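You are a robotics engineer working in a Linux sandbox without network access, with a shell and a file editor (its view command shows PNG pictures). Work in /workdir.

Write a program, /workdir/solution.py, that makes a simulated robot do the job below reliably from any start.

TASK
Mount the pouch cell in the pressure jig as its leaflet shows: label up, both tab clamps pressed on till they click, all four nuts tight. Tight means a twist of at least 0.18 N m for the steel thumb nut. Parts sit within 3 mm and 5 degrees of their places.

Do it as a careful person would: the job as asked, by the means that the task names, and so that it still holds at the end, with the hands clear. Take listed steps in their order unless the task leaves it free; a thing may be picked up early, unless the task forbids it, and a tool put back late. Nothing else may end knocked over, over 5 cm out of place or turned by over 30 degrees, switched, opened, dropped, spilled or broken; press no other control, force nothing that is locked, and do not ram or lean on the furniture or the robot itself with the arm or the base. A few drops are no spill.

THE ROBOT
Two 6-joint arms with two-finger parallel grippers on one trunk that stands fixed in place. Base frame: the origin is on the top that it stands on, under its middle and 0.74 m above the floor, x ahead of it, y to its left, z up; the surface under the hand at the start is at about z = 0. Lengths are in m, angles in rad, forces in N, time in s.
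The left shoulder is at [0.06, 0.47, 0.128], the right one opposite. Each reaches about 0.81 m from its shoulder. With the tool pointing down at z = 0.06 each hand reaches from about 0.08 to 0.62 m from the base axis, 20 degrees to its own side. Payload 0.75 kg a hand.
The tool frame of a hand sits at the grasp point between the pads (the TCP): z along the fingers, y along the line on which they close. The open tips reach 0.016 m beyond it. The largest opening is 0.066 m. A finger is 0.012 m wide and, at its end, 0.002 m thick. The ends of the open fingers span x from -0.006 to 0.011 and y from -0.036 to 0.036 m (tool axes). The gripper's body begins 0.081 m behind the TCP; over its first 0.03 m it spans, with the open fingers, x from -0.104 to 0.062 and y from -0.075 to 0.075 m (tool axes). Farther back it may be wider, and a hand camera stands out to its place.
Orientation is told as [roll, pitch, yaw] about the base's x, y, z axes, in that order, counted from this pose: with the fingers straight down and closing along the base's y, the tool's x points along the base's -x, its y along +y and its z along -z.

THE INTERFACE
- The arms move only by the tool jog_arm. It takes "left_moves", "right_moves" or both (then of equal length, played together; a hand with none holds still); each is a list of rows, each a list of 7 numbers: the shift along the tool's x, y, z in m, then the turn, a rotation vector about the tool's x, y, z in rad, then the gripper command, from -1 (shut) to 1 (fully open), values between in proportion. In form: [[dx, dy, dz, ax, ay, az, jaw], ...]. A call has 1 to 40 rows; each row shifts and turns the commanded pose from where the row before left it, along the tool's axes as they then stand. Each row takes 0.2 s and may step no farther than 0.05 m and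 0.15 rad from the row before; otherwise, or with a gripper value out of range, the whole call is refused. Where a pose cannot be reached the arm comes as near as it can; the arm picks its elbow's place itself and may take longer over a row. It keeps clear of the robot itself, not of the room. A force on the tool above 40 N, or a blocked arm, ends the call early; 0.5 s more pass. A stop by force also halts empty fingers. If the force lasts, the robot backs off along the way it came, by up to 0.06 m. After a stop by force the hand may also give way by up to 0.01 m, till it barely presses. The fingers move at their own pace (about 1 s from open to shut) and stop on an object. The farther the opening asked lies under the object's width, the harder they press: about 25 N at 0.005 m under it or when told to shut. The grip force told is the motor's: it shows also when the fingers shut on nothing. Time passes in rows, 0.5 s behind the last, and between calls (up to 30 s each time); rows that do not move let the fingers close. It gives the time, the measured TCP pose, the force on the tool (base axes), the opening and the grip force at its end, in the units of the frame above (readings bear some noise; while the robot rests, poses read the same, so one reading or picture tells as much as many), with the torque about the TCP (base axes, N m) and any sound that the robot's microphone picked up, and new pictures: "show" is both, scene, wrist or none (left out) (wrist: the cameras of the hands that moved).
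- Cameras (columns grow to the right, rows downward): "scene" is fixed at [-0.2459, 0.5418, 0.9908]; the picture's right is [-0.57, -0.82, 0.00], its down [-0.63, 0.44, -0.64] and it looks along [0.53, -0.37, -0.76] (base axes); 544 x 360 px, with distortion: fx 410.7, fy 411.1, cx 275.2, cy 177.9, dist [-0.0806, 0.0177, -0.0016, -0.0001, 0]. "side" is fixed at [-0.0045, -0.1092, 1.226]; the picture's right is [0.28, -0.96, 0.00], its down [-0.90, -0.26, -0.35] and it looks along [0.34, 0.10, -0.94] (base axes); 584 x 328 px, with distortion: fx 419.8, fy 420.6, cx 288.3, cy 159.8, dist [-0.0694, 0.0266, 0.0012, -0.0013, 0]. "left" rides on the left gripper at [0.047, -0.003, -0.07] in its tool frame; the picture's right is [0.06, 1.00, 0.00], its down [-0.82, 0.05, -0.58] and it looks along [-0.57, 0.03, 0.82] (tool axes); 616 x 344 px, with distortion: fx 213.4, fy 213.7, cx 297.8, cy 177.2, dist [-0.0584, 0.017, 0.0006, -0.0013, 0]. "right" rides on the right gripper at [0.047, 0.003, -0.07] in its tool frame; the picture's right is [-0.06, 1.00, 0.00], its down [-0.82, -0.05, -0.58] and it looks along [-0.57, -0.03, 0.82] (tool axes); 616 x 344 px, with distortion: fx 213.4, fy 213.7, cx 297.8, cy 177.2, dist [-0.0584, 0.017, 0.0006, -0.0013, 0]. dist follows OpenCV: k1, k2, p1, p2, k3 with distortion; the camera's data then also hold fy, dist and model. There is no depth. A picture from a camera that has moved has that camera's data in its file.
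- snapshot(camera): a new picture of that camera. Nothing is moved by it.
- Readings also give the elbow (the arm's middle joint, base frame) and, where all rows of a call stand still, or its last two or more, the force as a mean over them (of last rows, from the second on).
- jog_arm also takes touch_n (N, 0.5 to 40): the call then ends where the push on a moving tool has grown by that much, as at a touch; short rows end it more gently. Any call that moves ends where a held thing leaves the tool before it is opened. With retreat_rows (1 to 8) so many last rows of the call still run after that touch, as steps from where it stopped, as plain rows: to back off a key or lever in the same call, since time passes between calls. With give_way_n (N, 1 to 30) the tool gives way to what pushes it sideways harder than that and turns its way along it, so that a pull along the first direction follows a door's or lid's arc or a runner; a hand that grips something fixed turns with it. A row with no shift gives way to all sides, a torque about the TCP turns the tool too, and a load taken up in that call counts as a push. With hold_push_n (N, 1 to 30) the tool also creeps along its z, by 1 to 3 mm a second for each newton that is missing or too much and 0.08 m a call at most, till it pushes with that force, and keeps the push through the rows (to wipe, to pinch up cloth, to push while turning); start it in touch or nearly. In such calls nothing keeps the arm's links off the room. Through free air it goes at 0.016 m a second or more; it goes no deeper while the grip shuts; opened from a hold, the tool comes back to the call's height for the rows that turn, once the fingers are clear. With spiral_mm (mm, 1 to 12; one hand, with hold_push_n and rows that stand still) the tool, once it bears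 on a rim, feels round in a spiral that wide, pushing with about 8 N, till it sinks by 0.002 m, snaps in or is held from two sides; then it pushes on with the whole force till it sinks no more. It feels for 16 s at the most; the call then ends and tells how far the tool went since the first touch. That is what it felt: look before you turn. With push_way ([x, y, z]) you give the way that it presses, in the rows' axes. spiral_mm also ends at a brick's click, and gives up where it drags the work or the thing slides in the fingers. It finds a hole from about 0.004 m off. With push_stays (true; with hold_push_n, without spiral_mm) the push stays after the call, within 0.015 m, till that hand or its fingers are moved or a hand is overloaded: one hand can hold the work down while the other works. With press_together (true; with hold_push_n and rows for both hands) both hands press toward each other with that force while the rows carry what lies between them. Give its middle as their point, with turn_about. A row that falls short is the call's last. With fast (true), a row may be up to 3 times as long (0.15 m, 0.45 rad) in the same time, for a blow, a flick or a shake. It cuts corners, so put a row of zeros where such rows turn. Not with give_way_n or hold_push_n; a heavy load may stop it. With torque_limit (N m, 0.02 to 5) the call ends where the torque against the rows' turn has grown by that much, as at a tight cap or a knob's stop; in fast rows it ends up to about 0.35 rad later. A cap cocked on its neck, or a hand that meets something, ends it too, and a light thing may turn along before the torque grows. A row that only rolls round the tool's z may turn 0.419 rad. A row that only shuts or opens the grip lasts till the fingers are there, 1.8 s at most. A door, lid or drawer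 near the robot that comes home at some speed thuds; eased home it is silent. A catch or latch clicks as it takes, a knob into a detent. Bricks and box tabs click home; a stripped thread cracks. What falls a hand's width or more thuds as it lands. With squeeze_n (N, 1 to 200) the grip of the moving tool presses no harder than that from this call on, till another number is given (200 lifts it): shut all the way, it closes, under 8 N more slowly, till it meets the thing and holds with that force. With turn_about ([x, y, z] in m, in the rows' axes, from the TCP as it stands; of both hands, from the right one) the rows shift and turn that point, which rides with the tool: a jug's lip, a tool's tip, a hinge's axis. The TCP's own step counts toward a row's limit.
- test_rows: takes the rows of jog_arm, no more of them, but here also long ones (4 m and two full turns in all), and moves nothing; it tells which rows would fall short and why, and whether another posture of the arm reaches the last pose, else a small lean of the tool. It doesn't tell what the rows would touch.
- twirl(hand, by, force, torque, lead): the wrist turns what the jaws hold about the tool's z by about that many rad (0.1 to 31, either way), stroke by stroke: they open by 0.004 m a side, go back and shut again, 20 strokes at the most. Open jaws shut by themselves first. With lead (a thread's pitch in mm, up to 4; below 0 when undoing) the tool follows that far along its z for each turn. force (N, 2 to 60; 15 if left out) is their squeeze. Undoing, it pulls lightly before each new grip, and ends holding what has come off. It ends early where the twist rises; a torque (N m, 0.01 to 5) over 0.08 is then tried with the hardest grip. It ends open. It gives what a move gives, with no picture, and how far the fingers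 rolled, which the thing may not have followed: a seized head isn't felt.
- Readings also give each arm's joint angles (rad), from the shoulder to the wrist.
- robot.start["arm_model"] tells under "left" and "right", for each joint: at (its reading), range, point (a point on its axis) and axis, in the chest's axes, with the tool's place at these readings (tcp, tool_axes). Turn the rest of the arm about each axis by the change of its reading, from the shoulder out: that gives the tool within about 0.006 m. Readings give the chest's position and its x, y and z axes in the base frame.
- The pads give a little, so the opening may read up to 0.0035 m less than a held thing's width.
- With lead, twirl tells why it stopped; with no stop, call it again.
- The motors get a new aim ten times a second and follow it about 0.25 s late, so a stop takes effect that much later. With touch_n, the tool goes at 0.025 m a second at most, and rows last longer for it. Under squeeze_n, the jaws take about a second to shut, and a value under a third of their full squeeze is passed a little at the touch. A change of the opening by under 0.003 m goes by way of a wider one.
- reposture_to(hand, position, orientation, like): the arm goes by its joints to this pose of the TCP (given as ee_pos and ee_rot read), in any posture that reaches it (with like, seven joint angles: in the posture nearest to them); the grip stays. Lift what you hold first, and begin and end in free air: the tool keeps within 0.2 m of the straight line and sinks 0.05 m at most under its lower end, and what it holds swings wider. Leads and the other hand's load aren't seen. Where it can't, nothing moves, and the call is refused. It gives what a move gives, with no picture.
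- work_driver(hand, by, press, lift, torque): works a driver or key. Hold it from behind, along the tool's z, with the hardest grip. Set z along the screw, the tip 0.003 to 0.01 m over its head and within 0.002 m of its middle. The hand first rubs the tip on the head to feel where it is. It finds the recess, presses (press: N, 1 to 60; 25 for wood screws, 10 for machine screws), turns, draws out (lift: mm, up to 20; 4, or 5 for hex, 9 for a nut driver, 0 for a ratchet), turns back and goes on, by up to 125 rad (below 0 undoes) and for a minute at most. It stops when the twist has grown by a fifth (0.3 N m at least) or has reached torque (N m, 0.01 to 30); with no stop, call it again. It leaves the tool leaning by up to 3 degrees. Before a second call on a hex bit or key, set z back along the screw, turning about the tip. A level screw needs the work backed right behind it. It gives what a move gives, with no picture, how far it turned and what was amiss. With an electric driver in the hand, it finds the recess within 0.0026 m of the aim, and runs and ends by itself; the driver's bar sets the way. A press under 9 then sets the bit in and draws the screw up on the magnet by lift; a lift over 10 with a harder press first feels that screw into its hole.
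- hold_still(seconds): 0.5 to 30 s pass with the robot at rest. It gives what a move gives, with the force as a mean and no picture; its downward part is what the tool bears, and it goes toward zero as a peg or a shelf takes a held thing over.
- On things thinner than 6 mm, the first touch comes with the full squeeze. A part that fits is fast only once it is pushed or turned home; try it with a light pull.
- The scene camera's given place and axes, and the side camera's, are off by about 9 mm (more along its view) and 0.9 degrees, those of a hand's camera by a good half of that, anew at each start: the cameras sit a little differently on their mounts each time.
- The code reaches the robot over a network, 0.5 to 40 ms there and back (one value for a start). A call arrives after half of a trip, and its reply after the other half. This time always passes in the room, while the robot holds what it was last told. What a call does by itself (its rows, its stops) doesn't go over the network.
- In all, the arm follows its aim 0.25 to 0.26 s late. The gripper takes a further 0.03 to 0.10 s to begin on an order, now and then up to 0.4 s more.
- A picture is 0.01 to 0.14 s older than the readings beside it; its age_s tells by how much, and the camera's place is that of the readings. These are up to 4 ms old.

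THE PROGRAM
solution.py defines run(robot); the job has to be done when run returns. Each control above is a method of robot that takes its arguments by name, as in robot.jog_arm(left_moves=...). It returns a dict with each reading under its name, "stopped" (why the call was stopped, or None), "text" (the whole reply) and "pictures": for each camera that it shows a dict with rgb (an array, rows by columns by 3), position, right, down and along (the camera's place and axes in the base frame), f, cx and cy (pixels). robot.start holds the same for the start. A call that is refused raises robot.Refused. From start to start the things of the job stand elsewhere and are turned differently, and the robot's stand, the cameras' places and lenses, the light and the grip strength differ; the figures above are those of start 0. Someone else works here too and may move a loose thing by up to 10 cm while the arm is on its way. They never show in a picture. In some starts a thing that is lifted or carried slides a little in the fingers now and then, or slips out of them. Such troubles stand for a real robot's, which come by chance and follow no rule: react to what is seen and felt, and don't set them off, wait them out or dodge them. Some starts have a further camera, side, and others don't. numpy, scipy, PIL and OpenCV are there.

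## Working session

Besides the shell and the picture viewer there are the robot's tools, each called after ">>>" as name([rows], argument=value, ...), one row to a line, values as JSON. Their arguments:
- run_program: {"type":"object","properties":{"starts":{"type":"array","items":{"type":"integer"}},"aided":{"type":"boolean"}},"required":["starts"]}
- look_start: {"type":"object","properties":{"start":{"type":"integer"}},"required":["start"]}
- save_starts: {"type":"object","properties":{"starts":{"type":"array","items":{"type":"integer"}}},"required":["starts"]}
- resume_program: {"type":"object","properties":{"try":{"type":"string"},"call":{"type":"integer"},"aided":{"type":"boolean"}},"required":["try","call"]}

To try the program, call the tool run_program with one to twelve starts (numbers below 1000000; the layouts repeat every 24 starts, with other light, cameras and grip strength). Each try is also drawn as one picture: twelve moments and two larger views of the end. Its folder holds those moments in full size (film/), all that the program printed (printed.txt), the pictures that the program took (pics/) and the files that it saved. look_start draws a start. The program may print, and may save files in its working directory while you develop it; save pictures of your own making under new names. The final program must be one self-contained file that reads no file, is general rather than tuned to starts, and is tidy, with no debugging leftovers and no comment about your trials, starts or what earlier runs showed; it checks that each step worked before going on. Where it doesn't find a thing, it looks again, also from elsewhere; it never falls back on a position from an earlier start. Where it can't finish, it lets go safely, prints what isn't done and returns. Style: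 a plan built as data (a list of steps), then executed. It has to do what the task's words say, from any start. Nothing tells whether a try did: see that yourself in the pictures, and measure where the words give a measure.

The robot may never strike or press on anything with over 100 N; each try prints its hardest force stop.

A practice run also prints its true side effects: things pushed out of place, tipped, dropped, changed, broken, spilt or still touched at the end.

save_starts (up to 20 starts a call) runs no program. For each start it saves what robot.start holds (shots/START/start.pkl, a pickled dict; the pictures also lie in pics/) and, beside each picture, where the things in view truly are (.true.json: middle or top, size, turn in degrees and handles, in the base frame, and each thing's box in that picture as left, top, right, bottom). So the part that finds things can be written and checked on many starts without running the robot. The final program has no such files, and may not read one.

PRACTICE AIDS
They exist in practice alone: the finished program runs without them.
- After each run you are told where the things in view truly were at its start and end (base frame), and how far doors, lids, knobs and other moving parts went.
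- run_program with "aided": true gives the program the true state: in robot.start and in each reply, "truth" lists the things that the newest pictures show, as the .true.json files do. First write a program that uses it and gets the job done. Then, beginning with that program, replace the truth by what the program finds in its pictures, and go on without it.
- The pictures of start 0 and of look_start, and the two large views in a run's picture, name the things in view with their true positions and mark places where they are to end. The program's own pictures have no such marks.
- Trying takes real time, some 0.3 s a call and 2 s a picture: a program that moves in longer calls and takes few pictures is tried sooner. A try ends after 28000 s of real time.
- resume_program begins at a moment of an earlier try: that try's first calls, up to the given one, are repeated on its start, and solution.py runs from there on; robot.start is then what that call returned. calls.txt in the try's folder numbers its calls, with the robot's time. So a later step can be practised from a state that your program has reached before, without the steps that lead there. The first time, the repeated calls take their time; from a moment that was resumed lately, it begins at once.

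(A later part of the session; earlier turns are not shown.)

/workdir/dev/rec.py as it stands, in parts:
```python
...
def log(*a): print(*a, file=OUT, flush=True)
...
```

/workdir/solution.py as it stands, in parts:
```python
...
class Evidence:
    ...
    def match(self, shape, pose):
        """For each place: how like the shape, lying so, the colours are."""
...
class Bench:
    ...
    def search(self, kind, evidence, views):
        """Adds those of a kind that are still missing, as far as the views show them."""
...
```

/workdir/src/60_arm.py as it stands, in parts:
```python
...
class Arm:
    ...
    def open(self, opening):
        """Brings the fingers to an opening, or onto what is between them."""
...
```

```bash
cd /workdir && for s in 73 91; do echo "=== $s"; awk '/== tighten/,0' runs/033_start$s/log.txt | grep -E "turn|   on|meas|TROUBLE|==|HEARD" | cut -c1-150 | tail -48; done; grep -h "resist" runs/033_*/printed.txt
```

```text
=== 73
== tighten the nuts crosswise [727] 1184.6 23:37
   turn [-50. -30.] 2.20 of 2.2 lim 0.25 False z 72.80 T 0.020 op 25.5 [ 2.3 -0.1  8.8] [-0.1, -0.3, 0.1]
   turn [50. 30.] 2.19 of 2.2 lim 0.25 False z 72.80 T 0.050 op 26.8 [ 2.  -0.2  9.5] [-4.2, 6.3, 0.6]
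   turn [ 50. -30.] 2.20 of 2.2 lim 0.25 False z 72.80 T -0.010 op 26.8 [ 1.7 -0.1  9.9] [-0.2, -1.6, 6.0]
   turn [-50.  30.] 2.20 of 2.2 lim 0.25 False z 72.80 T 0.040 op 26.8 [ 1.8 -0.1  9.7] [-2.2, 2.1, -0.2]
   turn [-50. -30.] 1.54 of 1.5 lim 0.25 False z 72.36 T 0.110 op 25.9 [ 2.5 -0.4  9.6] [-3.0, 2.0, 0.1]
   turn [50. 30.] 1.54 of 1.5 lim 0.25 False z 72.36 T 0.180 op 25.1 [ 0.5 -0.4 10.3] [-3.7, 4.8, -0.3]
   turn [ 50. -30.] 1.55 of 1.5 lim 0.25 False z 72.36 T 0.030 op 26.2 [ 2.1 -0.5  9.5] [1.7, -2.9, 4.1]
   turn [-50.  30.] 1.55 of 1.5 lim 0.25 False z 72.36 T -0.020 op 26.3 [ 1.7 -0.4 10.1] [1.3, -2.2, 3.9]
   turn [-50. -30.] 0.81 of 1.1 lim 0.24 True z 72.05 T 0.040 op 26.2 [ 2.8 -0.7 10.2] [3.8, -2.4, 2.4]
   on 1.02 T 0.350 op 25.7 [ 2.5 -0.9 10.3] [0.8, 0.3, -0.1]
   turn [50. 30.] 1.07 of 1.1 lim 0.24 False z 72.05 T 0.220 op 25.3 [ 1.8 -0.5 10.8] [-2.9, 3.4, 0.2]
   turn [ 50. -30.] 1.07 of 1.1 lim 0.24 False z 72.05 T 0.140 op 24.8 [ 1.7 -0.7 10.4] [-0.3, 0.2, 2.2]
   turn [-50.  30.] 1.09 of 1.1 lim 0.24 False z 72.05 T -0.010 op 24.9 [ 1.9 -0.4 10.3] [-1.8, 0.7, 0.4]
   turn [50. 30.] 0.78 of 0.8 lim 0.24 False z 71.84 T 0.200 op 25.0 [ 1.8 -0.6  9.8] [-3.4, 4.1, 0.5]
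   turn [ 50. -30.] 0.79 of 0.8 lim 0.24 False z 71.84 T 0.190 op 25.2 [ 0.5 -0.6 10.1] [-1.1, -1.2, 1.8]
   turn [-50.  30.] 0.81 of 0.8 lim 0.24 False z 71.84 T 0.020 op 25.1 [ 1.4 -0.7 10.2] [-2.3, 0.8, 0.5]
   turn [50. 30.] 0.31 of 0.8 lim 0.24 True z 71.69 T -0.050 op 25.5 [ 3.6 -0.7 10.6] [1.2, -3.0, 2.6]
   on 0.50 T 0.400 op 26.4 [ 4.3 -0.7 10.6] [-0.9, 3.3, 0.6]
   turn [ 50. -30.] 0.16 of 0.8 lim 0.24 True z 71.68 T -0.150 op 25.5 [ 2.3 -0.4 10.3] [-1.3, 1.1, 0.0]
   on 0.33 T 0.410 op 25.5 [ 2.2 -0.4 10.4] [-0.2, -1.7, 1.3]
   turn [-50.  30.] 0.53 of 0.8 lim 0.24 True z 71.67 T -0.190 op 25.1 [ 2.7 -0.7  9.9] [2.5, -3.1, 0.9]
   on 0.71 T 0.380 op 25.1 [ 2.5 -0.8 10. ] [-3.6, 2.2, -0.1]
   turn [-50. -30.] 0.44 of 0.8 lim 0.23 True z 71.85 T -0.090 op 24.7 [ 2.9 -0.4  9.7] [2.8, -1.9, 1.1]
   on 0.63 T 0.390 op 24.7 [ 2.7 -0.7  9.7] [-1.1, -1.1, 0.4]
   turn [50. 30.] 0.32 of 0.8 lim 0.23 True z 71.59 T -0.030 op 25.2 [ 0.9 -0.4 10.8] [1.8, -2.6, 3.2]
   on 0.52 T 0.330 op 26.4 [-1.2 -0.5 10.9] [0.2, -4.8, 0.7]
   turn [ 50. -30.] 0.32 of 0.8 lim 0.23 True z 71.62 T -0.150 op 25.4 [ 2.6 -0.5 10.1] [-0.6, -0.3, 0.3]
   on 0.49 T 0.490 op 25.8 [ 0.8 -0.4 10.1] [-0.2, -0.9, 0.1]
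   turn [-50.  30.] 0.55 of 0.8 lim 0.23 True z 71.53 T -0.040 op 25.2 [ 2.8 -0.4 10.3] [3.1, -2.6, 3.2]
   on 0.73 T 0.480 op 25.2 [ 2.6 -0.6 10.4] [-4.2, 1.8, 0.0]
   turn [-50. -30.] 0.16 of 0.8 lim 0.23 True z 71.73 T 0.100 op 26.3 [ 2.5 -0.4 10.2] [-2.9, 2.9, -0.4]
   on 0.35 T 0.450 op 26.0 [ 2.6 -0.5 10.3] [-2.8, 2.2, 0.2]
   turn [50. 30.] 0.32 of 0.8 lim 0.23 True z 71.49 T 0.000 op 25.0 [ 1.1 -0.5 10.8] [1.6, -4.8, 3.3]
   on 0.51 T 0.360 op 26.4 [-0.7 -0.6 10.9] [-2.4, -0.7, -0.9]
   turn [ 50. -30.] 0.37 of 0.8 lim 0.23 True z 71.52 T -0.130 op 25.2 [ 0.8 -0.4 10.8] [-0.9, -0.1, 0.5]
   on 0.55 T 0.310 op 26.5 [-0.8 -0.5 10.6] [-0.7, -2.8, 0.0]
   turn [-50.  30.] 0.02 of 0.8 lim 0.23 True z 71.39 T 0.070 op 25.3 [ 2.1 -0.4 10.1] [2.7, -4.2, 2.1]
   on 0.21 T 0.490 op 25.4 [ 2.1 -0.6 10.2] [-1.1, -0.6, 0.8]
== see that both clamps hold [1004] 1609.4 23:49
== ALL DONE [1004] 1609.4 23:49
-- measure
   meas 0.03:-0.03 0.06:-0.02 0.10:-0.13 0.13:-0.01 0.16:0.07 0.17:0.29
   meas 0.02:0.12 0.06:0.06 0.09:0.07 0.13:0.04 0.17:0.03 0.19:0.08
   meas 0.01:0.15 0.05:0.16 0.09:0.09 0.13:0.04 0.16:0.01 0.20:-0.02
   meas 0.04:-0.08 0.08:-0.08 0.11:-0.02 0.12:0.05 0.15:0.16 0.17:0.33
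=== 91
   on 0.30 T 0.480 op 26.5 [ 3.4 -0.4 10.2] [-1.7, 1.0, 0.6]
   turn [-50. -30.] 0.10 of 0.8 lim 0.22 True z 71.37 T -0.050 op 25.1 [ 1.9 -0.2  9.7] [0.8, -1.5, 3.3]
   on 0.27 T 0.500 op 25.4 [ 1.3 -0.2  9.9] [-1.9, -0.4, -0.6]
   turn [50. 30.] 0.42 of 0.8 lim 0.22 True z 71.34 T -0.160 op 24.8 [2.4 0.1 9.9] [-1.1, 1.7, 0.5]
   on 0.57 T 0.570 op 25.4 [1.6 0.  9.9] [0.4, -3.7, -0.4]
   turn [ 50. -30.] 0.68 of 0.8 lim 0.22 True z 71.65 T -0.120 op 24.9 [ 3.9 -0.1  9.9] [-2.0, 3.5, -0.4]
   on 0.85 T 0.360 op 25.0 [ 4.2 -0.3  9.9] [-0.5, -0.1, -0.5]
   turn [-50.  30.] 0.11 of 0.8 lim 0.22 True z 71.35 T -0.110 op 25.1 [ 2.  -0.  11.3] [-0.6, 2.0, 0.2]
   on 0.28 T 0.420 op 26.1 [ 0.8 -0.8 11.2] [-1.5, -1.6, 0.3]
   turn [-50. -30.] 0.20 of 0.8 lim 0.22 True z 71.31 T -0.130 op 25.3 [ 2.2 -0.3 10. ] [2.9, -3.9, 3.6]
   on 0.37 T 0.420 op 26.1 [ 0.6 -0.2  9.9] [3.7, -6.4, 1.6]
   turn [50. 30.] 0.52 of 0.8 lim 0.22 True z 71.23 T -0.060 op 25.2 [ 2.2 -0.1 10.5] [-1.7, 1.9, -0.1]
   on 0.69 T 0.550 op 26.3 [ 0.4 -0.2 10.4] [-1.2, -1.4, 0.0]
   turn [ 50. -30.] 0.08 of 0.8 lim 0.22 True z 71.48 T -0.190 op 25.1 [ 2.9 -0.2 10.5] [-4.8, 1.9, -0.2]
   on 0.23 T 0.500 op 25.4 [ 3.1 -0.3 10.4] [-3.6, 2.3, 0.2]
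   turn [-50.  30.] 0.12 of 0.8 lim 0.22 True z 71.30 T -0.030 op 25.3 [ 2.7 -0.3  9.1] [2.7, -3.1, 2.5]
   on 0.30 T 0.440 op 26.1 [ 1.2 -1.   9.3] [-1.1, -2.6, -0.1]
   turn [-50. -30.] 0.23 of 0.8 lim 0.22 True z 71.24 T -0.150 op 24.9 [ 2.1 -0.1 10. ] [2.3, -2.2, 2.9]
   on 0.39 T 0.530 op 25.7 [ 0.7 -0.2 10. ] [0.8, -2.8, 0.1]
   turn [50. 30.] 0.53 of 0.8 lim 0.22 True z 71.09 T -0.070 op 25.1 [ 4.2 -0.2 10.2] [-0.1, 0.6, -0.3]
   on 0.70 T 0.520 op 26.2 [ 6.3 -0.1 10.2] [0.0, 0.2, -0.4]
   turn [ 50. -30.] 0.22 of 0.8 lim 0.22 True z 71.43 T -0.110 op 25.0 [ 2.2  0.1 10.1] [-1.9, 3.3, -0.5]
   on 0.40 T 0.400 op 25.2 [ 1.7  0.2 10. ] [2.2, -3.8, 1.4]
   turn [-50.  30.] 0.13 of 0.8 lim 0.22 True z 71.24 T -0.160 op 24.9 [ 2.3 -0.6 10.6] [2.9, -4.0, 2.4]
   on 0.30 T 0.500 op 26.2 [ 1.1 -1.3 10.7] [-3.6, 0.7, -0.2]
   turn [-50. -30.] 0.24 of 0.8 lim 0.22 True z 71.16 T -0.110 op 25.1 [ 3.2 -0.3 10. ] [2.7, -3.4, 2.2]
   on 0.40 T 0.460 op 26.1 [ 4.1 -0.4 10.2] [-0.4, -0.6, 0.7]
   turn [50. 30.] 0.55 of 0.8 lim 0.22 True z 70.95 T -0.040 op 25.8 [ 2.7  0.  10. ] [-1.2, 2.3, -0.6]
   on 0.72 T 0.490 op 26.6 [ 3.5 -0.  10. ] [1.6, -2.5, 1.3]
   turn [ 50. -30.] 0.35 of 0.8 lim 0.22 True z 71.35 T -0.120 op 24.9 [ 1.8 -0.1  9.8] [-2.1, 2.0, 0.2]
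   on 0.51 T 0.520 op 26.2 [0.1 0.  9.8] [1.3, -3.6, 0.0]
   turn [-50.  30.] 0.14 of 0.8 lim 0.22 True z 71.18 T -0.120 op 24.9 [ 2.3 -0.1 10.4] [1.8, -3.2, 1.5]
   on 0.30 T 0.530 op 26.1 [ 1.1 -1.3 10.6] [0.2, -4.3, -0.4]
   turn [-50. -30.] 0.24 of 0.8 lim 0.21 True z 71.08 T -0.170 op 24.9 [ 2.2 -0.1 10.7] [3.4, -4.5, 1.8]
   on 0.41 T 0.470 op 26.0 [ 0.2 -0.1 10.7] [-2.6, -2.8, 0.1]
   turn [50. 30.] 0.03 of 0.8 lim 0.21 True z 70.81 T -0.100 op 26.6 [ 2.8 -0.2 10.8] [-0.3, 1.3, -0.5]
   on 0.23 T 0.210 op 26.8 [ 2.9 -0.5 10.7] [1.4, 0.1, 1.1]
   turn [ 50. -30.] 0.36 of 0.8 lim 0.21 True z 71.25 T -0.020 op 25.1 [ 3.2 -0.2  9.8] [-4.6, 3.2, -0.2]
   on 0.55 T 0.400 op 26.5 [ 3.8  0.  10. ] [0.3, -1.4, 0.5]
   turn [-50.  30.] 0.15 of 0.8 lim 0.21 True z 71.12 T -0.080 op 25.0 [ 2.2 -0.3 10. ] [-0.4, 1.3, 0.2]
   on 0.31 T 0.550 op 26.0 [ 1.2 -1.3 10.2] [-1.0, -2.2, -0.1]
== see that both clamps hold [1282] 2037.4 00:00
== ALL DONE [1282] 2037.4 00:00
-- measure
   meas 0.03:-0.03 0.07:-0.05 0.11:-0.13 0.15:-0.11 0.18:-0.16 0.21:-0.03
   meas 0.01:0.29 0.02:0.50 0.06:0.43 0.10:0.37 0.13:0.32 0.18:0.24
   meas 0.03:0.02 0.07:0.01 0.10:-0.02 0.13:-0.06 0.17:-0.11 0.21:-0.03
   meas 0.03:0.00 0.07:-0.04 0.09:0.10 0.12:0.14 0.13:0.27 0.15:0.40
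All four nuts resist a twist of 0.24 N m.
All four nuts resist a twist of 0.23 N m.
All four nuts resist a twist of 0.23 N m.
All four nuts resist a twist of 0.23 N m.
All four nuts resist a twist of 0.24 N m.
All four nuts resist a twist of 0.22 N m.
All four nuts resist a twist of 0.19 N m.
All four nuts resist a twist of 0.21 N m.
All four nuts resist a twist of 0.22 N m.
All four nuts resist a twist of 0.21 N m.
All four nuts resist a twist of 0.21 N m.
All four nuts resist a twist of 0.23 N m.
```

```bash
cd /workdir && awk '/== tighten/,0' runs/033_start86/log.txt | grep -E "grip|turn|   on|meas|TROUBLE|==|HEARD" | python3 -c "
import sys,re
out=[];cur=''
for l in sys.stdin:
    l=l.strip()
    if l.startswith('grip'): 
        if cur: out.append(cur)
        cur='g'+l.split()[1]+'/'+l.split()[2]
    elif l.startswith('turn'):
        m=re.match(r'turn \[(.*?)\] (\S+) of (\S+) lim (\S+) (\S+) z (\S+) T (\S+) op (\S+)',l);cur='%-10s '%m[1]+cur+' %s/%s lim%s %s z%s T%s op%s'%(m[2],m[3],m[4],m[5][0],m[6],m[7],m[8])
    elif l.startswith('on'): cur+=' | '+' '.join(l.split()[:6])
    else: out.append(cur);cur='';out.append(l[:100])
print('\n'.join(out[:70]));print(len(out))"
```

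```text
== tighten the nuts crosswise [730] 1217.8 23:39
-50. -30.  g27.0/22.8N 2.20/2.2 lim0.24 F z72.80 T-0.020 op26.9
50. 30.    g26.7/22.8N 2.20/2.2 lim0.24 F z72.80 T0.080 op26.7
 50. -30.  g26.0/22.6N 2.19/2.2 lim0.24 F z72.80 T0.090 op25.2
-50.  30.  g27.0/22.3N 2.20/2.2 lim0.24 F z72.80 T0.060 op27.0
-50. -30.  g25.2/21.7N 1.54/1.5 lim0.24 F z72.36 T0.070 op25.2
50. 30.    g26.7/22.6N 1.54/1.5 lim0.24 F z72.36 T0.100 op25.5
 50. -30.  g26.3/21.7N 1.54/1.5 lim0.24 F z72.36 T0.120 op26.1
-50.  30.  g26.5/22.6N 1.54/1.5 lim0.24 F z72.36 T0.100 op25.0
-50. -30.  g24.8/22.0N 1.06/1.1 lim0.24 F z72.05 T0.210 op24.8
50. 30.    g25.2/23.0N 1.06/1.1 lim0.24 F z72.05 T0.160 op25.2
 50. -30.  g26.4/22.2N 1.07/1.1 lim0.24 F z72.06 T0.210 op26.3
-50.  30.  g25.1/22.7N 1.07/1.1 lim0.24 F z72.05 T0.140 op25.1
-50. -30.  g26.7/22.8N 0.57/0.8 lim0.23 T z71.84 T-0.120 op25.1 | on 0.75 T 0.350 op 25.4
50. 30.    g26.6/22.5N 0.78/0.8 lim0.23 F z71.84 T0.200 op25.0
 50. -30.  g25.8/22.6N 0.41/0.8 lim0.23 T z71.84 T-0.100 op25.1 | on 0.60 T 0.460 op 25.2
-50.  30.  g26.6/22.1N 0.80/0.8 lim0.23 F z71.84 T0.100 op25.4
50. 30.    g25.2/22.4N 0.38/0.8 lim0.23 T z71.69 T-0.010 op25.2 | on 0.57 T 0.420 op 26.7
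-50.  30.  g24.9/22.8N 0.40/0.8 lim0.23 T z71.68 T-0.090 op24.8 | on 0.59 T 0.440 op 24.8
-50. -30.  g25.6/22.2N 0.24/0.8 lim0.23 T z71.69 T0.000 op25.2 | on 0.44 T 0.470 op 25.2
50. 30.    g27.0/23.0N 0.38/0.8 lim0.23 T z71.57 T-0.040 op25.3 | on 0.57 T 0.330 op 26.4
 50. -30.  g26.7/22.7N 0.63/0.8 lim0.23 T z71.72 T-0.110 op25.6 | on 0.82 T 0.340 op 25.8
-50.  30.  g26.9/22.9N 0.74/0.8 lim0.23 T z71.56 T-0.220 op25.3 | on 0.91 T 0.400 op 25.3
-50. -30.  g26.8/22.9N 0.48/0.8 lim0.23 T z71.60 T-0.090 op25.3 | on 0.65 T 0.460 op 25.6
50. 30.    g26.8/22.9N 0.40/0.8 lim0.23 T z71.46 T-0.020 op25.6 | on 0.59 T 0.380 op 26.5
 50. -30.  g25.6/22.5N 0.77/0.8 lim0.23 F z71.56 T0.310 op25.4
-50.  30.  g25.6/22.2N 0.17/0.8 lim0.23 T z71.38 T-0.210 op25.1 | on 0.33 T 0.480 op 25.1
 50. -30.  g25.5/22.5N 0.01/0.8 lim0.22 T z71.41 T-0.010 op25.7 | on 0.22 T 0.280 op 27.0
-50. -30.  g26.6/22.6N 0.61/0.8 lim0.22 T z71.48 T-0.020 op25.2 | on 0.82 T 0.330 op 26.5
50. 30.    g26.8/23.2N 0.38/0.8 lim0.22 T z71.34 T-0.010 op25.2 | on 0.59 T 0.300 op 26.8
 50. -30.  g25.6/22.6N 0.00/0.8 lim0.22 T z71.36 T0.120 op25.3 | on 0.22 T 0.330 op 26.4
-50.  30.  g27.1/22.7N 0.36/0.8 lim0.22 T z71.32 T-0.170 op25.4 | on 0.53 T 0.450 op 25.9
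-50. -30.  g26.5/22.6N 0.63/0.8 lim0.22 T z71.31 T-0.100 op25.5 | on 0.82 T 0.360 op 26.4
50. 30.    g27.3/22.7N 0.39/0.8 lim0.22 T z71.22 T-0.030 op25.3 | on 0.57 T 0.410 op 26.5
 50. -30.  g24.9/22.6N 0.02/0.8 lim0.22 T z71.32 T0.110 op25.0 | on 0.23 T 0.270 op 26.5
-50.  30.  g26.8/23.1N 0.46/0.8 lim0.22 T z71.21 T-0.120 op25.0 | on 0.64 T 0.350 op 26.4
-50. -30.  g26.3/22.7N 0.67/0.8 lim0.21 T z71.15 T-0.040 op25.4 | on 0.87 T 0.340 op 26.6
50. 30.    g26.8/22.8N 0.40/0.8 lim0.21 T z71.11 T-0.030 op25.4 | on 0.61 T 0.340 op 26.4
 50. -30.  g25.5/22.7N 0.01/0.8 lim0.21 T z71.27 T-0.030 op25.6 | on 0.21 T 0.330 op 26.8
-50.  30.  g27.0/22.3N 0.46/0.8 lim0.21 T z71.08 T-0.080 op25.4 | on 0.65 T 0.380 op 26.3
-50. -30.  g26.5/22.2N 0.67/0.8 lim0.21 T z70.98 T-0.140 op25.4 | on 0.86 T 0.440 op 26.4
50. 30.    g27.1/22.2N 0.40/0.8 lim0.21 T z70.99 T-0.020 op25.4 | on 0.60 T 0.390 op 26.8
 50. -30.  g25.1/22.1N 0.01/0.8 lim0.21 T z71.23 T-0.090 op25.1 | on 0.21 T 0.330 op 26.2
-50.  30.  g27.0/22.6N 0.47/0.8 lim0.21 T z70.95 T-0.070 op25.5 | on 0.67 T 0.280 op 26.8
-50. -30.  g26.2/22.3N 0.14/0.8 lim0.21 T z70.81 T-0.100 op26.6 | on 0.35 T 0.100 op 26.7
50. 30.    g26.9/22.5N 0.41/0.8 lim0.21 T z70.87 T-0.010 op25.3 | on 0.60 T 0.400 op 26.5
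 50. -30.  g25.0/22.3N 0.02/0.8 lim0.21 T z71.19 T-0.100 op25.1 | on 0.21 T 0.310 op 26.2
-50.  30.  g27.1/22.9N 0.48/0.8 lim0.21 T z70.82 T-0.120 op25.4 | on 0.66 T 0.340 op 26.5
-50. -30.  g26.1/22.0N 0.08/0.8 lim0.21 T z70.74 T-0.060 op26.6 | on 0.29 T 0.180 op 27.0
50. 30.    g26.8/22.9N 0.41/0.8 lim0.21 T z70.75 T-0.040 op25.3 | on 0.60 T 0.400 op 26.6
 50. -30.  g25.1/22.3N 0.04/0.8 lim0.21 T z71.15 T-0.140 op25.2 | on 0.23 T 0.300 op 26.2
-50.  30.  g26.9/22.3N 0.49/0.8 lim0.21 T z70.69 T-0.020 op25.2 | on 0.69 T 0.310 op 26.7
-50. -30.  g25.8/22.0N 0.03/0.8 lim0.20 T z70.68 T0.020 op26.4 | on 0.24 T 0.180 op 27.2
50. 30.    g26.9/22.9N 0.42/0.8 lim0.20 T z70.63 T-0.010 op24.9 | on 0.62 T 0.400 op 26.3
 50. -30.  g25.1/22.5N 0.05/0.8 lim0.20 T z71.10 T-0.150 op25.1 | on 0.24 T 0.350 op 26.0
-50.  30.  g27.4/22.4N 0.48/0.8 lim0.20 T z70.55 T-0.020 op25.2 | on 0.67 T 0.330 op 26.6
-50. -30.  g25.6/21.9N 0.76/0.8 lim0.20 T z70.63 T-0.040 op25.4 | on 0.94 T 0.300 op 26.5
50. 30.    g27.0/22.5N 0.42/0.8 lim0.20 T z70.51 T0.010 op25.3 | on 0.61 T 0.430 op 26.4
 50. -30.  g25.3/22.3N 0.06/0.8 lim0.20 T z71.06 T-0.150 op25.3 | on 0.25 T 0.340 op 26.4
-50.  30.  g27.3/22.5N 0.51/0.8 lim0.20 T z70.42 T-0.100 op25.2 | on 0.71 T 0.340 op 26.5
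-50. -30.  g25.1/22.8N 0.03/0.8 lim0.20 T z70.44 T-0.040 op25.2 | on 0.21 T 0.490 op 26.0
50. 30.    g26.9/22.8N 0.42/0.8 lim0.20 T z70.39 T-0.010 op25.5 | on 0.62 T 0.400 op 26.5
 50. -30.  g25.5/22.5N 0.08/0.8 lim0.20 T z71.01 T-0.160 op25.2 | on 0.27 T 0.330 op 26.1
-50.  30.  g26.9/22.6N 0.51/0.8 lim0.20 T z70.28 T-0.050 op25.5 | on 0.70 T 0.320 op 26.2
-50. -30.  g25.7/22.6N 0.11/0.8 lim0.20 T z70.40 T-0.080 op25.3 | on 0.28 T 0.460 op 26.6
50. 30.    g26.8/23.2N 0.45/0.8 lim0.20 T z70.26 T0.000 op25.5 | on 0.65 T 0.370 op 26.8
 50. -30.  g25.6/22.9N 0.10/0.8 lim0.20 T z70.95 T-0.100 op25.2 | on 0.28 T 0.360 op 26.3
-50.  30.  g26.8/22.9N 0.52/0.8 lim0.20 T z70.14 T-0.090 op25.1 | on 0.71 T 0.340 op 26.6
-50. -30.  g25.8/21.9N 0.14/0.8 lim0.19 T z70.35 T-0.040 op25.1 | on 0.32 T 0.460 op 26.3
324
```

```bash
cd /workdir && cat dev/tl.py; grep -n "NUT" src/25_parts.py src/20_shapes.py; grep -n -A8 "def nut_shape" src/*.py; grep "==" runs/033_start90/log.txt
```

```text
from load import *
# tl.py run from to names: truth timeline (changes only)
L=calls(sys.argv[1]);last={}
for i in range(int(sys.argv[2]),min(len(L),int(sys.argv[3]))):
    if L[i]['name']!='snapshot':continue
    o=[]
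    for t in L[i]['r'].get('truth') or []:
        if any(k in t['name'] for k in sys.argv[4].split(',')):
            v=(*[round(x*1e3) for x in t['centre']],round(t['yaw']));k=t['name']
            if v not in last.setdefault(k,[])[-(4 if 'spring' in k or 'nut' in k else 2 if 'pad' in k else 1):]: o.append('%s %s'%(k.replace('black ','b').replace('steel thumb ','').replace('blue ','')[:8],str(v).replace(' ','')));last[k].append(v)
    if o: print(i,L[i]['tag'][-12:],*o)
src/25_parts.py:156:NUT_PINCH = Pinch((0, 0, 7), None, 28, ahead=3)
src/25_parts.py:168:NUT = Kind("thumb nut", 4, nut_shape(), 0, (NUT_PINCH, Pinch((0, 0, 7), 2, 14)), ((0, 0), (0, 33), (0, 90), (0, 180)))
src/25_parts.py:169:KINDS = [JIG, TOP_PLATE, PRESSURE_PLATE, CELL, PAD, RED_CLAMP, SPRING, BLACK_CLAMP, NUT]
src/25_parts.py:92:def nut_shape():
src/25_parts.py-93-    """A knurled head on a narrow collar."""
src/25_parts.py-94-    return Shape(barrel("mirror", (0, 0), 13.9, (3.8, 13.7)), barrel("mirror", (0, 0), 8.5, (0.1, 3.8)),
src/25_parts.py-95-                 disc("metal", (0, 0), 13.7, 14), disc("metal", (0, 0), 13.7, 3.6),
src/25_parts.py-96-                 *[disc("hole", (0, 0), 4.15, z) for z in (0, 14)])
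src/25_parts.py-97-
src/25_parts.py-98-
src/25_parts.py-99-@dataclass
src/25_parts.py-100-class Pinch:
== look the table over [0] 0.0 23:03
== lay in the lower pad [43] 73.1 23:10
== lay in the cell, label up [70] 113.9 23:11
== press on the red clamp [95] 152.8 23:11
== press on the black clamp [122] 188.3 23:12
== lay in the upper pad [171] 263.7 23:13
== put on the pressure plate [219] 334.6 23:14
== put on spring 1 [247] 379.7 23:15
== put on spring 2 [276] 423.6 23:16
== put on spring 3 [307] 472.3 23:16
== put on spring 4 [336] 515.4 23:17
== put on the top plate [365] 559.5 23:18
== screw on nut 1 [392] 597.3 23:19
== screw on nut 2 [443] 712.0 23:22
== screw on nut 3 [494] 813.8 23:25
== screw on nut 4 [627] 1031.9 23:33
== tighten the nuts crosswise [700] 1173.1 23:37
== see that both clamps hold [1209] 1933.9 23:58
== ALL DONE [1209] 1933.9 23:58
```

```bash
cd /workdir/dev && python tl.py 033_start90 0 1300 "pad,jig base,cell" | cut -c1-200 | tail -60; tail -40 ../runs/033_start90/printed.txt | cut -c1-300
```

```text
3 e table over jig base (298,210,56,-90) silicone (188,411,7,-91) silicone (267,451,10,-2) pouch ce (348,366,11,13)
43 e table over jig base (297,210,56,-90)
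58 he lower pad silicone (266,451,45,-2)
60 he lower pad silicone (188,411,7,-91) silicone (338,208,133,-90)
62 he lower pad silicone (319,209,62,-90)
70 he lower pad silicone (188,411,7,-91) silicone (319,210,26,-91)
85 ll, label up pouch ce (349,366,45,13)
87 ll, label up pouch ce (319,210,134,-90)
89 ll, label up pouch ce (301,210,64,-90)
95 ll, label up silicone (320,210,25,-91) pouch ce (301,210,33,-90)
97 he red clamp silicone (188,411,7,-91)
122 he red clamp jig base (298,210,56,-90)
171  black clamp jig base (297,210,56,-90)
187 he upper pad silicone (188,406,42,-90) silicone (320,210,25,-91)
189 he upper pad silicone (263,399,50,-91)
195 he upper pad silicone (266,395,10,-91) silicone (320,210,25,-91)
208 he upper pad silicone (265,394,45,-91)
210 he upper pad silicone (338,211,134,-90) silicone (320,210,25,-91)
212 he upper pad silicone (318,211,62,-90)
219 he upper pad silicone (320,211,42,-90) silicone (320,210,25,-91)
276  on spring 1 jig base (298,210,56,-90)
445 rew on nut 2 jig base (297,210,56,-90)
469 rew on nut 2 jig base (298,210,56,-90)
473 rew on nut 2 jig base (297,210,56,-90)
602 rew on nut 3 silicone (319,211,42,-90) pouch ce (301,210,33,-91)
938 ts crosswise silicone (319,211,43,-90) silicone (320,210,25,-91)
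959 ts crosswise silicone (321,210,25,-91)
962 ts crosswise silicone (319,211,43,-90)
991 ts crosswise silicone (319,211,43,-91) silicone (321,210,25,-91)
1001 ts crosswise silicone (322,210,25,-91)
1004 ts crosswise silicone (319,211,43,-91)
1011 ts crosswise pouch ce (302,210,33,-91)
1064 ts crosswise silicone (323,210,25,-91)
1153 ts crosswise silicone (324,210,25,-91)
1157 ts crosswise silicone (319,211,43,-91)
1212  clamps hold jig base (297,210,56,-91)
screw on nut 3: the arm did not get through: stopped in row 7 (left hand): the held thing left the tool; the commanded pose is now the measured one
All four nuts resist a twist of 0.21 N m.
The cell is mounted.
```

```bash
cd /workdir && cat > dev/tg.py <<'E'
import sys,re
# tg.py RUN [from] [to]: the tightening strokes, one a line
out=[];cur='';on=False;n=''
for l in open('/workdir/runs/%s/log.txt'%sys.argv[1]):
    l=l.strip();on=on or l.startswith('== tighten')
    if not on: continue
    if l.startswith('nut '): n=re.search(r'\[(\d+)\]',l)[1]
    elif l.startswith('grip'):
        if cur: out.append(cur)
        cur='[%s] g'%n+l.split()[1]+'/'+l.split()[2]
    elif l.startswith('turn'):
        m=re.match(r'turn \[(.*?)\] (\S+) of (\S+) lim (\S+) (\S+) z (\S+) T (\S+) op (\S+)',l);cur='%-10s '%m[1]+cur+' %s/%s lim%s %s z%s T%s op%s'%(m[2],m[3],m[4],m[5][0],m[6],m[7],m[8])
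    elif l.startswith('on '): cur+=' | '+' '.join(l.split()[:6])
    elif re.match('meas|TROUBLE|==|HEARD',l): out.append(cur);cur='';out.append(l[:100])
a=[int(x) for x in sys.argv[2:]]+[0,999][len(sys.argv)-2:]
print('\n'.join([o for o in out if o][a[0]:a[1]]))
E
python dev/tg.py 033_start90; cd dev; for s in 72 73 74 75 82 84 86 88 89 91 92; do echo == $s; f=$(grep "== screw on nut 1" ../runs/033_start$s/log.txt | sed 's/.*\[\(.*\)\].*/\1/'); python tl.py 033_start$s $f 9000 "pad,jig base" | (head -1; tail -1) | cut -c1-150; done
```

```text
== tighten the nuts crosswise [700] 1173.1 23:37
-50. -30.  [705] g26.8/31.8N 2.20/2.2 lim0.25 F z72.80 T0.060 op26.8
50. 30.    [715] g26.8/31.9N 2.20/2.2 lim0.25 F z72.80 T0.070 op26.8
 50. -30.  [725] g24.9/31.1N 2.20/2.2 lim0.25 F z72.80 T0.040 op24.9
-50.  30.  [736] g27.0/31.6N 2.20/2.2 lim0.25 F z72.80 T0.040 op27.0
-50. -30.  [746] g27.1/31.5N 1.55/1.5 lim0.25 F z72.36 T0.080 op27.1
50. 30.    [757] g26.5/31.7N 1.54/1.5 lim0.25 F z72.36 T-0.010 op24.9
 50. -30.  [767] g26.4/31.2N 1.55/1.5 lim0.25 F z72.36 T0.010 op24.9
-50.  30.  [777] g26.1/31.0N 1.55/1.5 lim0.25 F z72.36 T0.040 op25.1
-50. -30.  [787] g26.7/31.8N 1.08/1.1 lim0.24 F z72.05 T0.050 op26.4
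50. 30.    [797] g24.9/30.7N 1.08/1.1 lim0.24 F z72.05 T0.080 op24.9
 50. -30.  [808] g25.0/31.1N 1.08/1.1 lim0.24 F z72.05 T0.110 op25.0
-50.  30.  [818] g24.9/31.6N 1.08/1.1 lim0.24 F z72.05 T0.020 op24.9
-50. -30.  [828] g26.5/32.0N 0.80/0.8 lim0.24 F z71.84 T0.070 op26.5
50. 30.    [840] g26.9/31.5N 0.81/0.8 lim0.24 F z71.84 T0.010 op26.9
 50. -30.  [850] g26.9/31.7N 0.80/0.8 lim0.24 F z71.84 T-0.020 op26.9
-50.  30.  [860] g26.6/31.8N 0.80/0.8 lim0.24 F z71.84 T0.090 op26.6
-50. -30.  [870] g26.6/31.2N 0.80/0.8 lim0.24 F z71.68 T0.060 op26.7
50. 30.    [880] g26.6/31.8N 0.80/0.8 lim0.24 F z71.68 T0.050 op26.6
 50. -30.  [890] g26.9/31.4N 0.81/0.8 lim0.24 F z71.68 T0.020 op26.9
-50.  30.  [900] g26.9/31.6N 0.81/0.8 lim0.24 F z71.68 T0.010 op26.9
-50. -30.  [910] g26.6/32.0N 0.80/0.8 lim0.23 F z71.52 T0.060 op26.6
50. 30.    [921] g26.8/31.6N 0.80/0.8 lim0.23 F z71.52 T0.060 op26.8
 50. -30.  [931] g26.7/31.4N 0.81/0.8 lim0.23 F z71.52 T-0.030 op26.7
-50.  30.  [941] g26.9/31.7N 0.42/0.8 lim0.23 T z71.52 T-0.150 op25.0 | on 0.60 T 0.300 op 25.0
-50. -30.  [952] g26.3/31.1N 0.80/0.8 lim0.23 F z71.36 T0.040 op26.3
50. 30.    [962] g26.6/31.7N 0.33/0.8 lim0.23 T z71.36 T-0.230 op25.2 | on 0.49 T 0.470 op 25.0
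 50. -30.  [974] g26.8/31.1N 0.80/0.8 lim0.23 F z71.36 T-0.020 op26.8
-50. -30.  [984] g26.6/31.5N 0.80/0.8 lim0.23 F z71.20 T0.080 op26.6
 50. -30.  [994] g26.8/31.9N 0.81/0.8 lim0.23 F z71.20 T0.000 op26.8
-50. -30.  [1004] g26.3/31.5N 0.80/0.8 lim0.22 F z71.04 T0.100 op26.3
 50. -30.  [1014] g27.0/31.7N 0.80/0.8 lim0.22 F z71.04 T0.090 op27.0
-50. -30.  [1025] g26.0/31.3N 0.79/0.8 lim0.22 F z70.88 T0.130 op26.0
 50. -30.  [1035] g26.7/31.3N 0.81/0.8 lim0.22 F z70.88 T-0.040 op26.7
-50. -30.  [1045] g26.1/31.3N 0.32/0.8 lim0.22 T z70.72 T0.010 op26.1 | on 0.51 T 0.350 op 26.1
 50. -30.  [1057] g26.9/31.9N 0.80/0.8 lim0.22 F z70.72 T0.130 op26.6
 50. -30.  [1068] g26.7/31.4N 0.45/0.8 lim0.22 T z70.56 T-0.160 op25.0 | on 0.63 T 0.460 op 25.1
-50. -30.  [1079] g27.1/31.7N 0.44/0.8 lim0.21 T z70.62 T-0.170 op25.1 | on 0.60 T 0.480 op 25.2
50. 30.    [1090] g26.6/31.5N 0.49/0.8 lim0.21 T z71.26 T-0.090 op25.0 | on 0.66 T 0.450 op 26.1
 50. -30.  [1101] g26.2/31.6N 0.02/0.8 lim0.21 T z70.43 T-0.010 op26.3 | on 0.23 T 0.280 op 27.0
-50.  30.  [1112] g26.2/31.0N 0.08/0.8 lim0.21 T z71.40 T-0.070 op26.4 | on 0.28 T 0.370 op 26.5
-50. -30.  [1123] g26.6/31.7N 0.02/0.8 lim0.21 T z70.50 T-0.050 op26.5 | on 0.23 T 0.260 op 26.9
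50. 30.    [1134] g27.0/31.2N 0.50/0.8 lim0.21 T z71.13 T-0.110 op25.3 | on 0.67 T 0.450 op 26.2
 50. -30.  [1145] g26.3/31.9N 0.02/0.8 lim0.21 T z70.39 T-0.030 op26.2 | on 0.23 T 0.290 op 27.0
-50.  30.  [1157] g25.3/31.3N 0.09/0.8 lim0.21 T z71.34 T-0.280 op25.1 | on 0.24 T 0.470 op 25.1
-50. -30.  [1168] g26.6/31.2N 0.03/0.8 lim0.21 T z70.46 T-0.080 op26.6 | on 0.24 T 0.280 op 26.8
50. 30.    [1180] g27.0/31.4N 0.08/0.8 lim0.21 T z71.00 T-0.200 op27.1 | on 0.29 T 0.080 op 26.5
 50. -30.  [1191] g26.2/31.8N 0.02/0.8 lim0.21 T z70.34 T-0.020 op26.0 | on 0.23 T 0.310 op 26.9
-50.  30.  [1203] g26.6/31.1N 0.22/0.8 lim0.21 T z71.29 T-0.140 op25.0 | on 0.37 T 0.600 op 25.4
== see that both clamps hold [1209] 1933.9 23:58
== ALL DONE [1209] 1933.9 23:58
meas -0.00:0.28 0.02:0.39 0.06:0.36 0.09:0.40 0.13:0.34 0.16:0.38
meas 0.00:0.30 0.03:0.33 0.07:0.31 0.10:0.26 0.14:0.22 0.18:0.11
meas -0.00:0.32 0.01:0.42 0.06:0.33 0.10:0.33 0.13:0.30 0.16:0.32
meas 0.02:0.12 0.06:0.05 0.10:0.01 0.13:-0.03 0.17:-0.05 0.21:-0.09
== 72
410 he top plate jig base (306,212,56,14) silicone (301,234,44,-167) silicone (301,234,26,14)
== 73
500 he top plate jig base (231,228,56,-142) silicone (245,211,26,-142) silicone (246,210,44,-142)
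== 74
432 he top plate jig base (298,210,56,-90) silicone (319,210,26,90) silicone (321,210,44,90)
== 75
492 he top plate jig base (288,202,56,-180) silicone (288,179,26,0) silicone (289,180,44,-180)
== 82
441 he top plate jig base (298,210,56,-90) silicone (320,210,44,-90) silicone (320,210,26,-90)
== 84
490 he top plate jig base (346,228,56,8) silicone (343,250,26,-172) silicone (343,251,44,-172)
== 86
474 he top plate jig base (315,244,56,-92) silicone (336,243,26,-92) silicone (336,243,44,88)
== 88
576 he top plate jig base (298,210,56,-90) silicone (320,210,26,90) silicone (319,210,44,90)
== 89
489 he top plate jig base (285,233,56,-79) silicone (307,237,44,-79) silicone (307,237,26,101)
== 91
554 he top plate jig base (304,207,56,87) silicone (281,208,26,86) silicone (281,208,44,87)
== 92
787 he top plate jig base (154,190,53,11) silicone (150,213,40,11) silicone (150,212,23,11)
```

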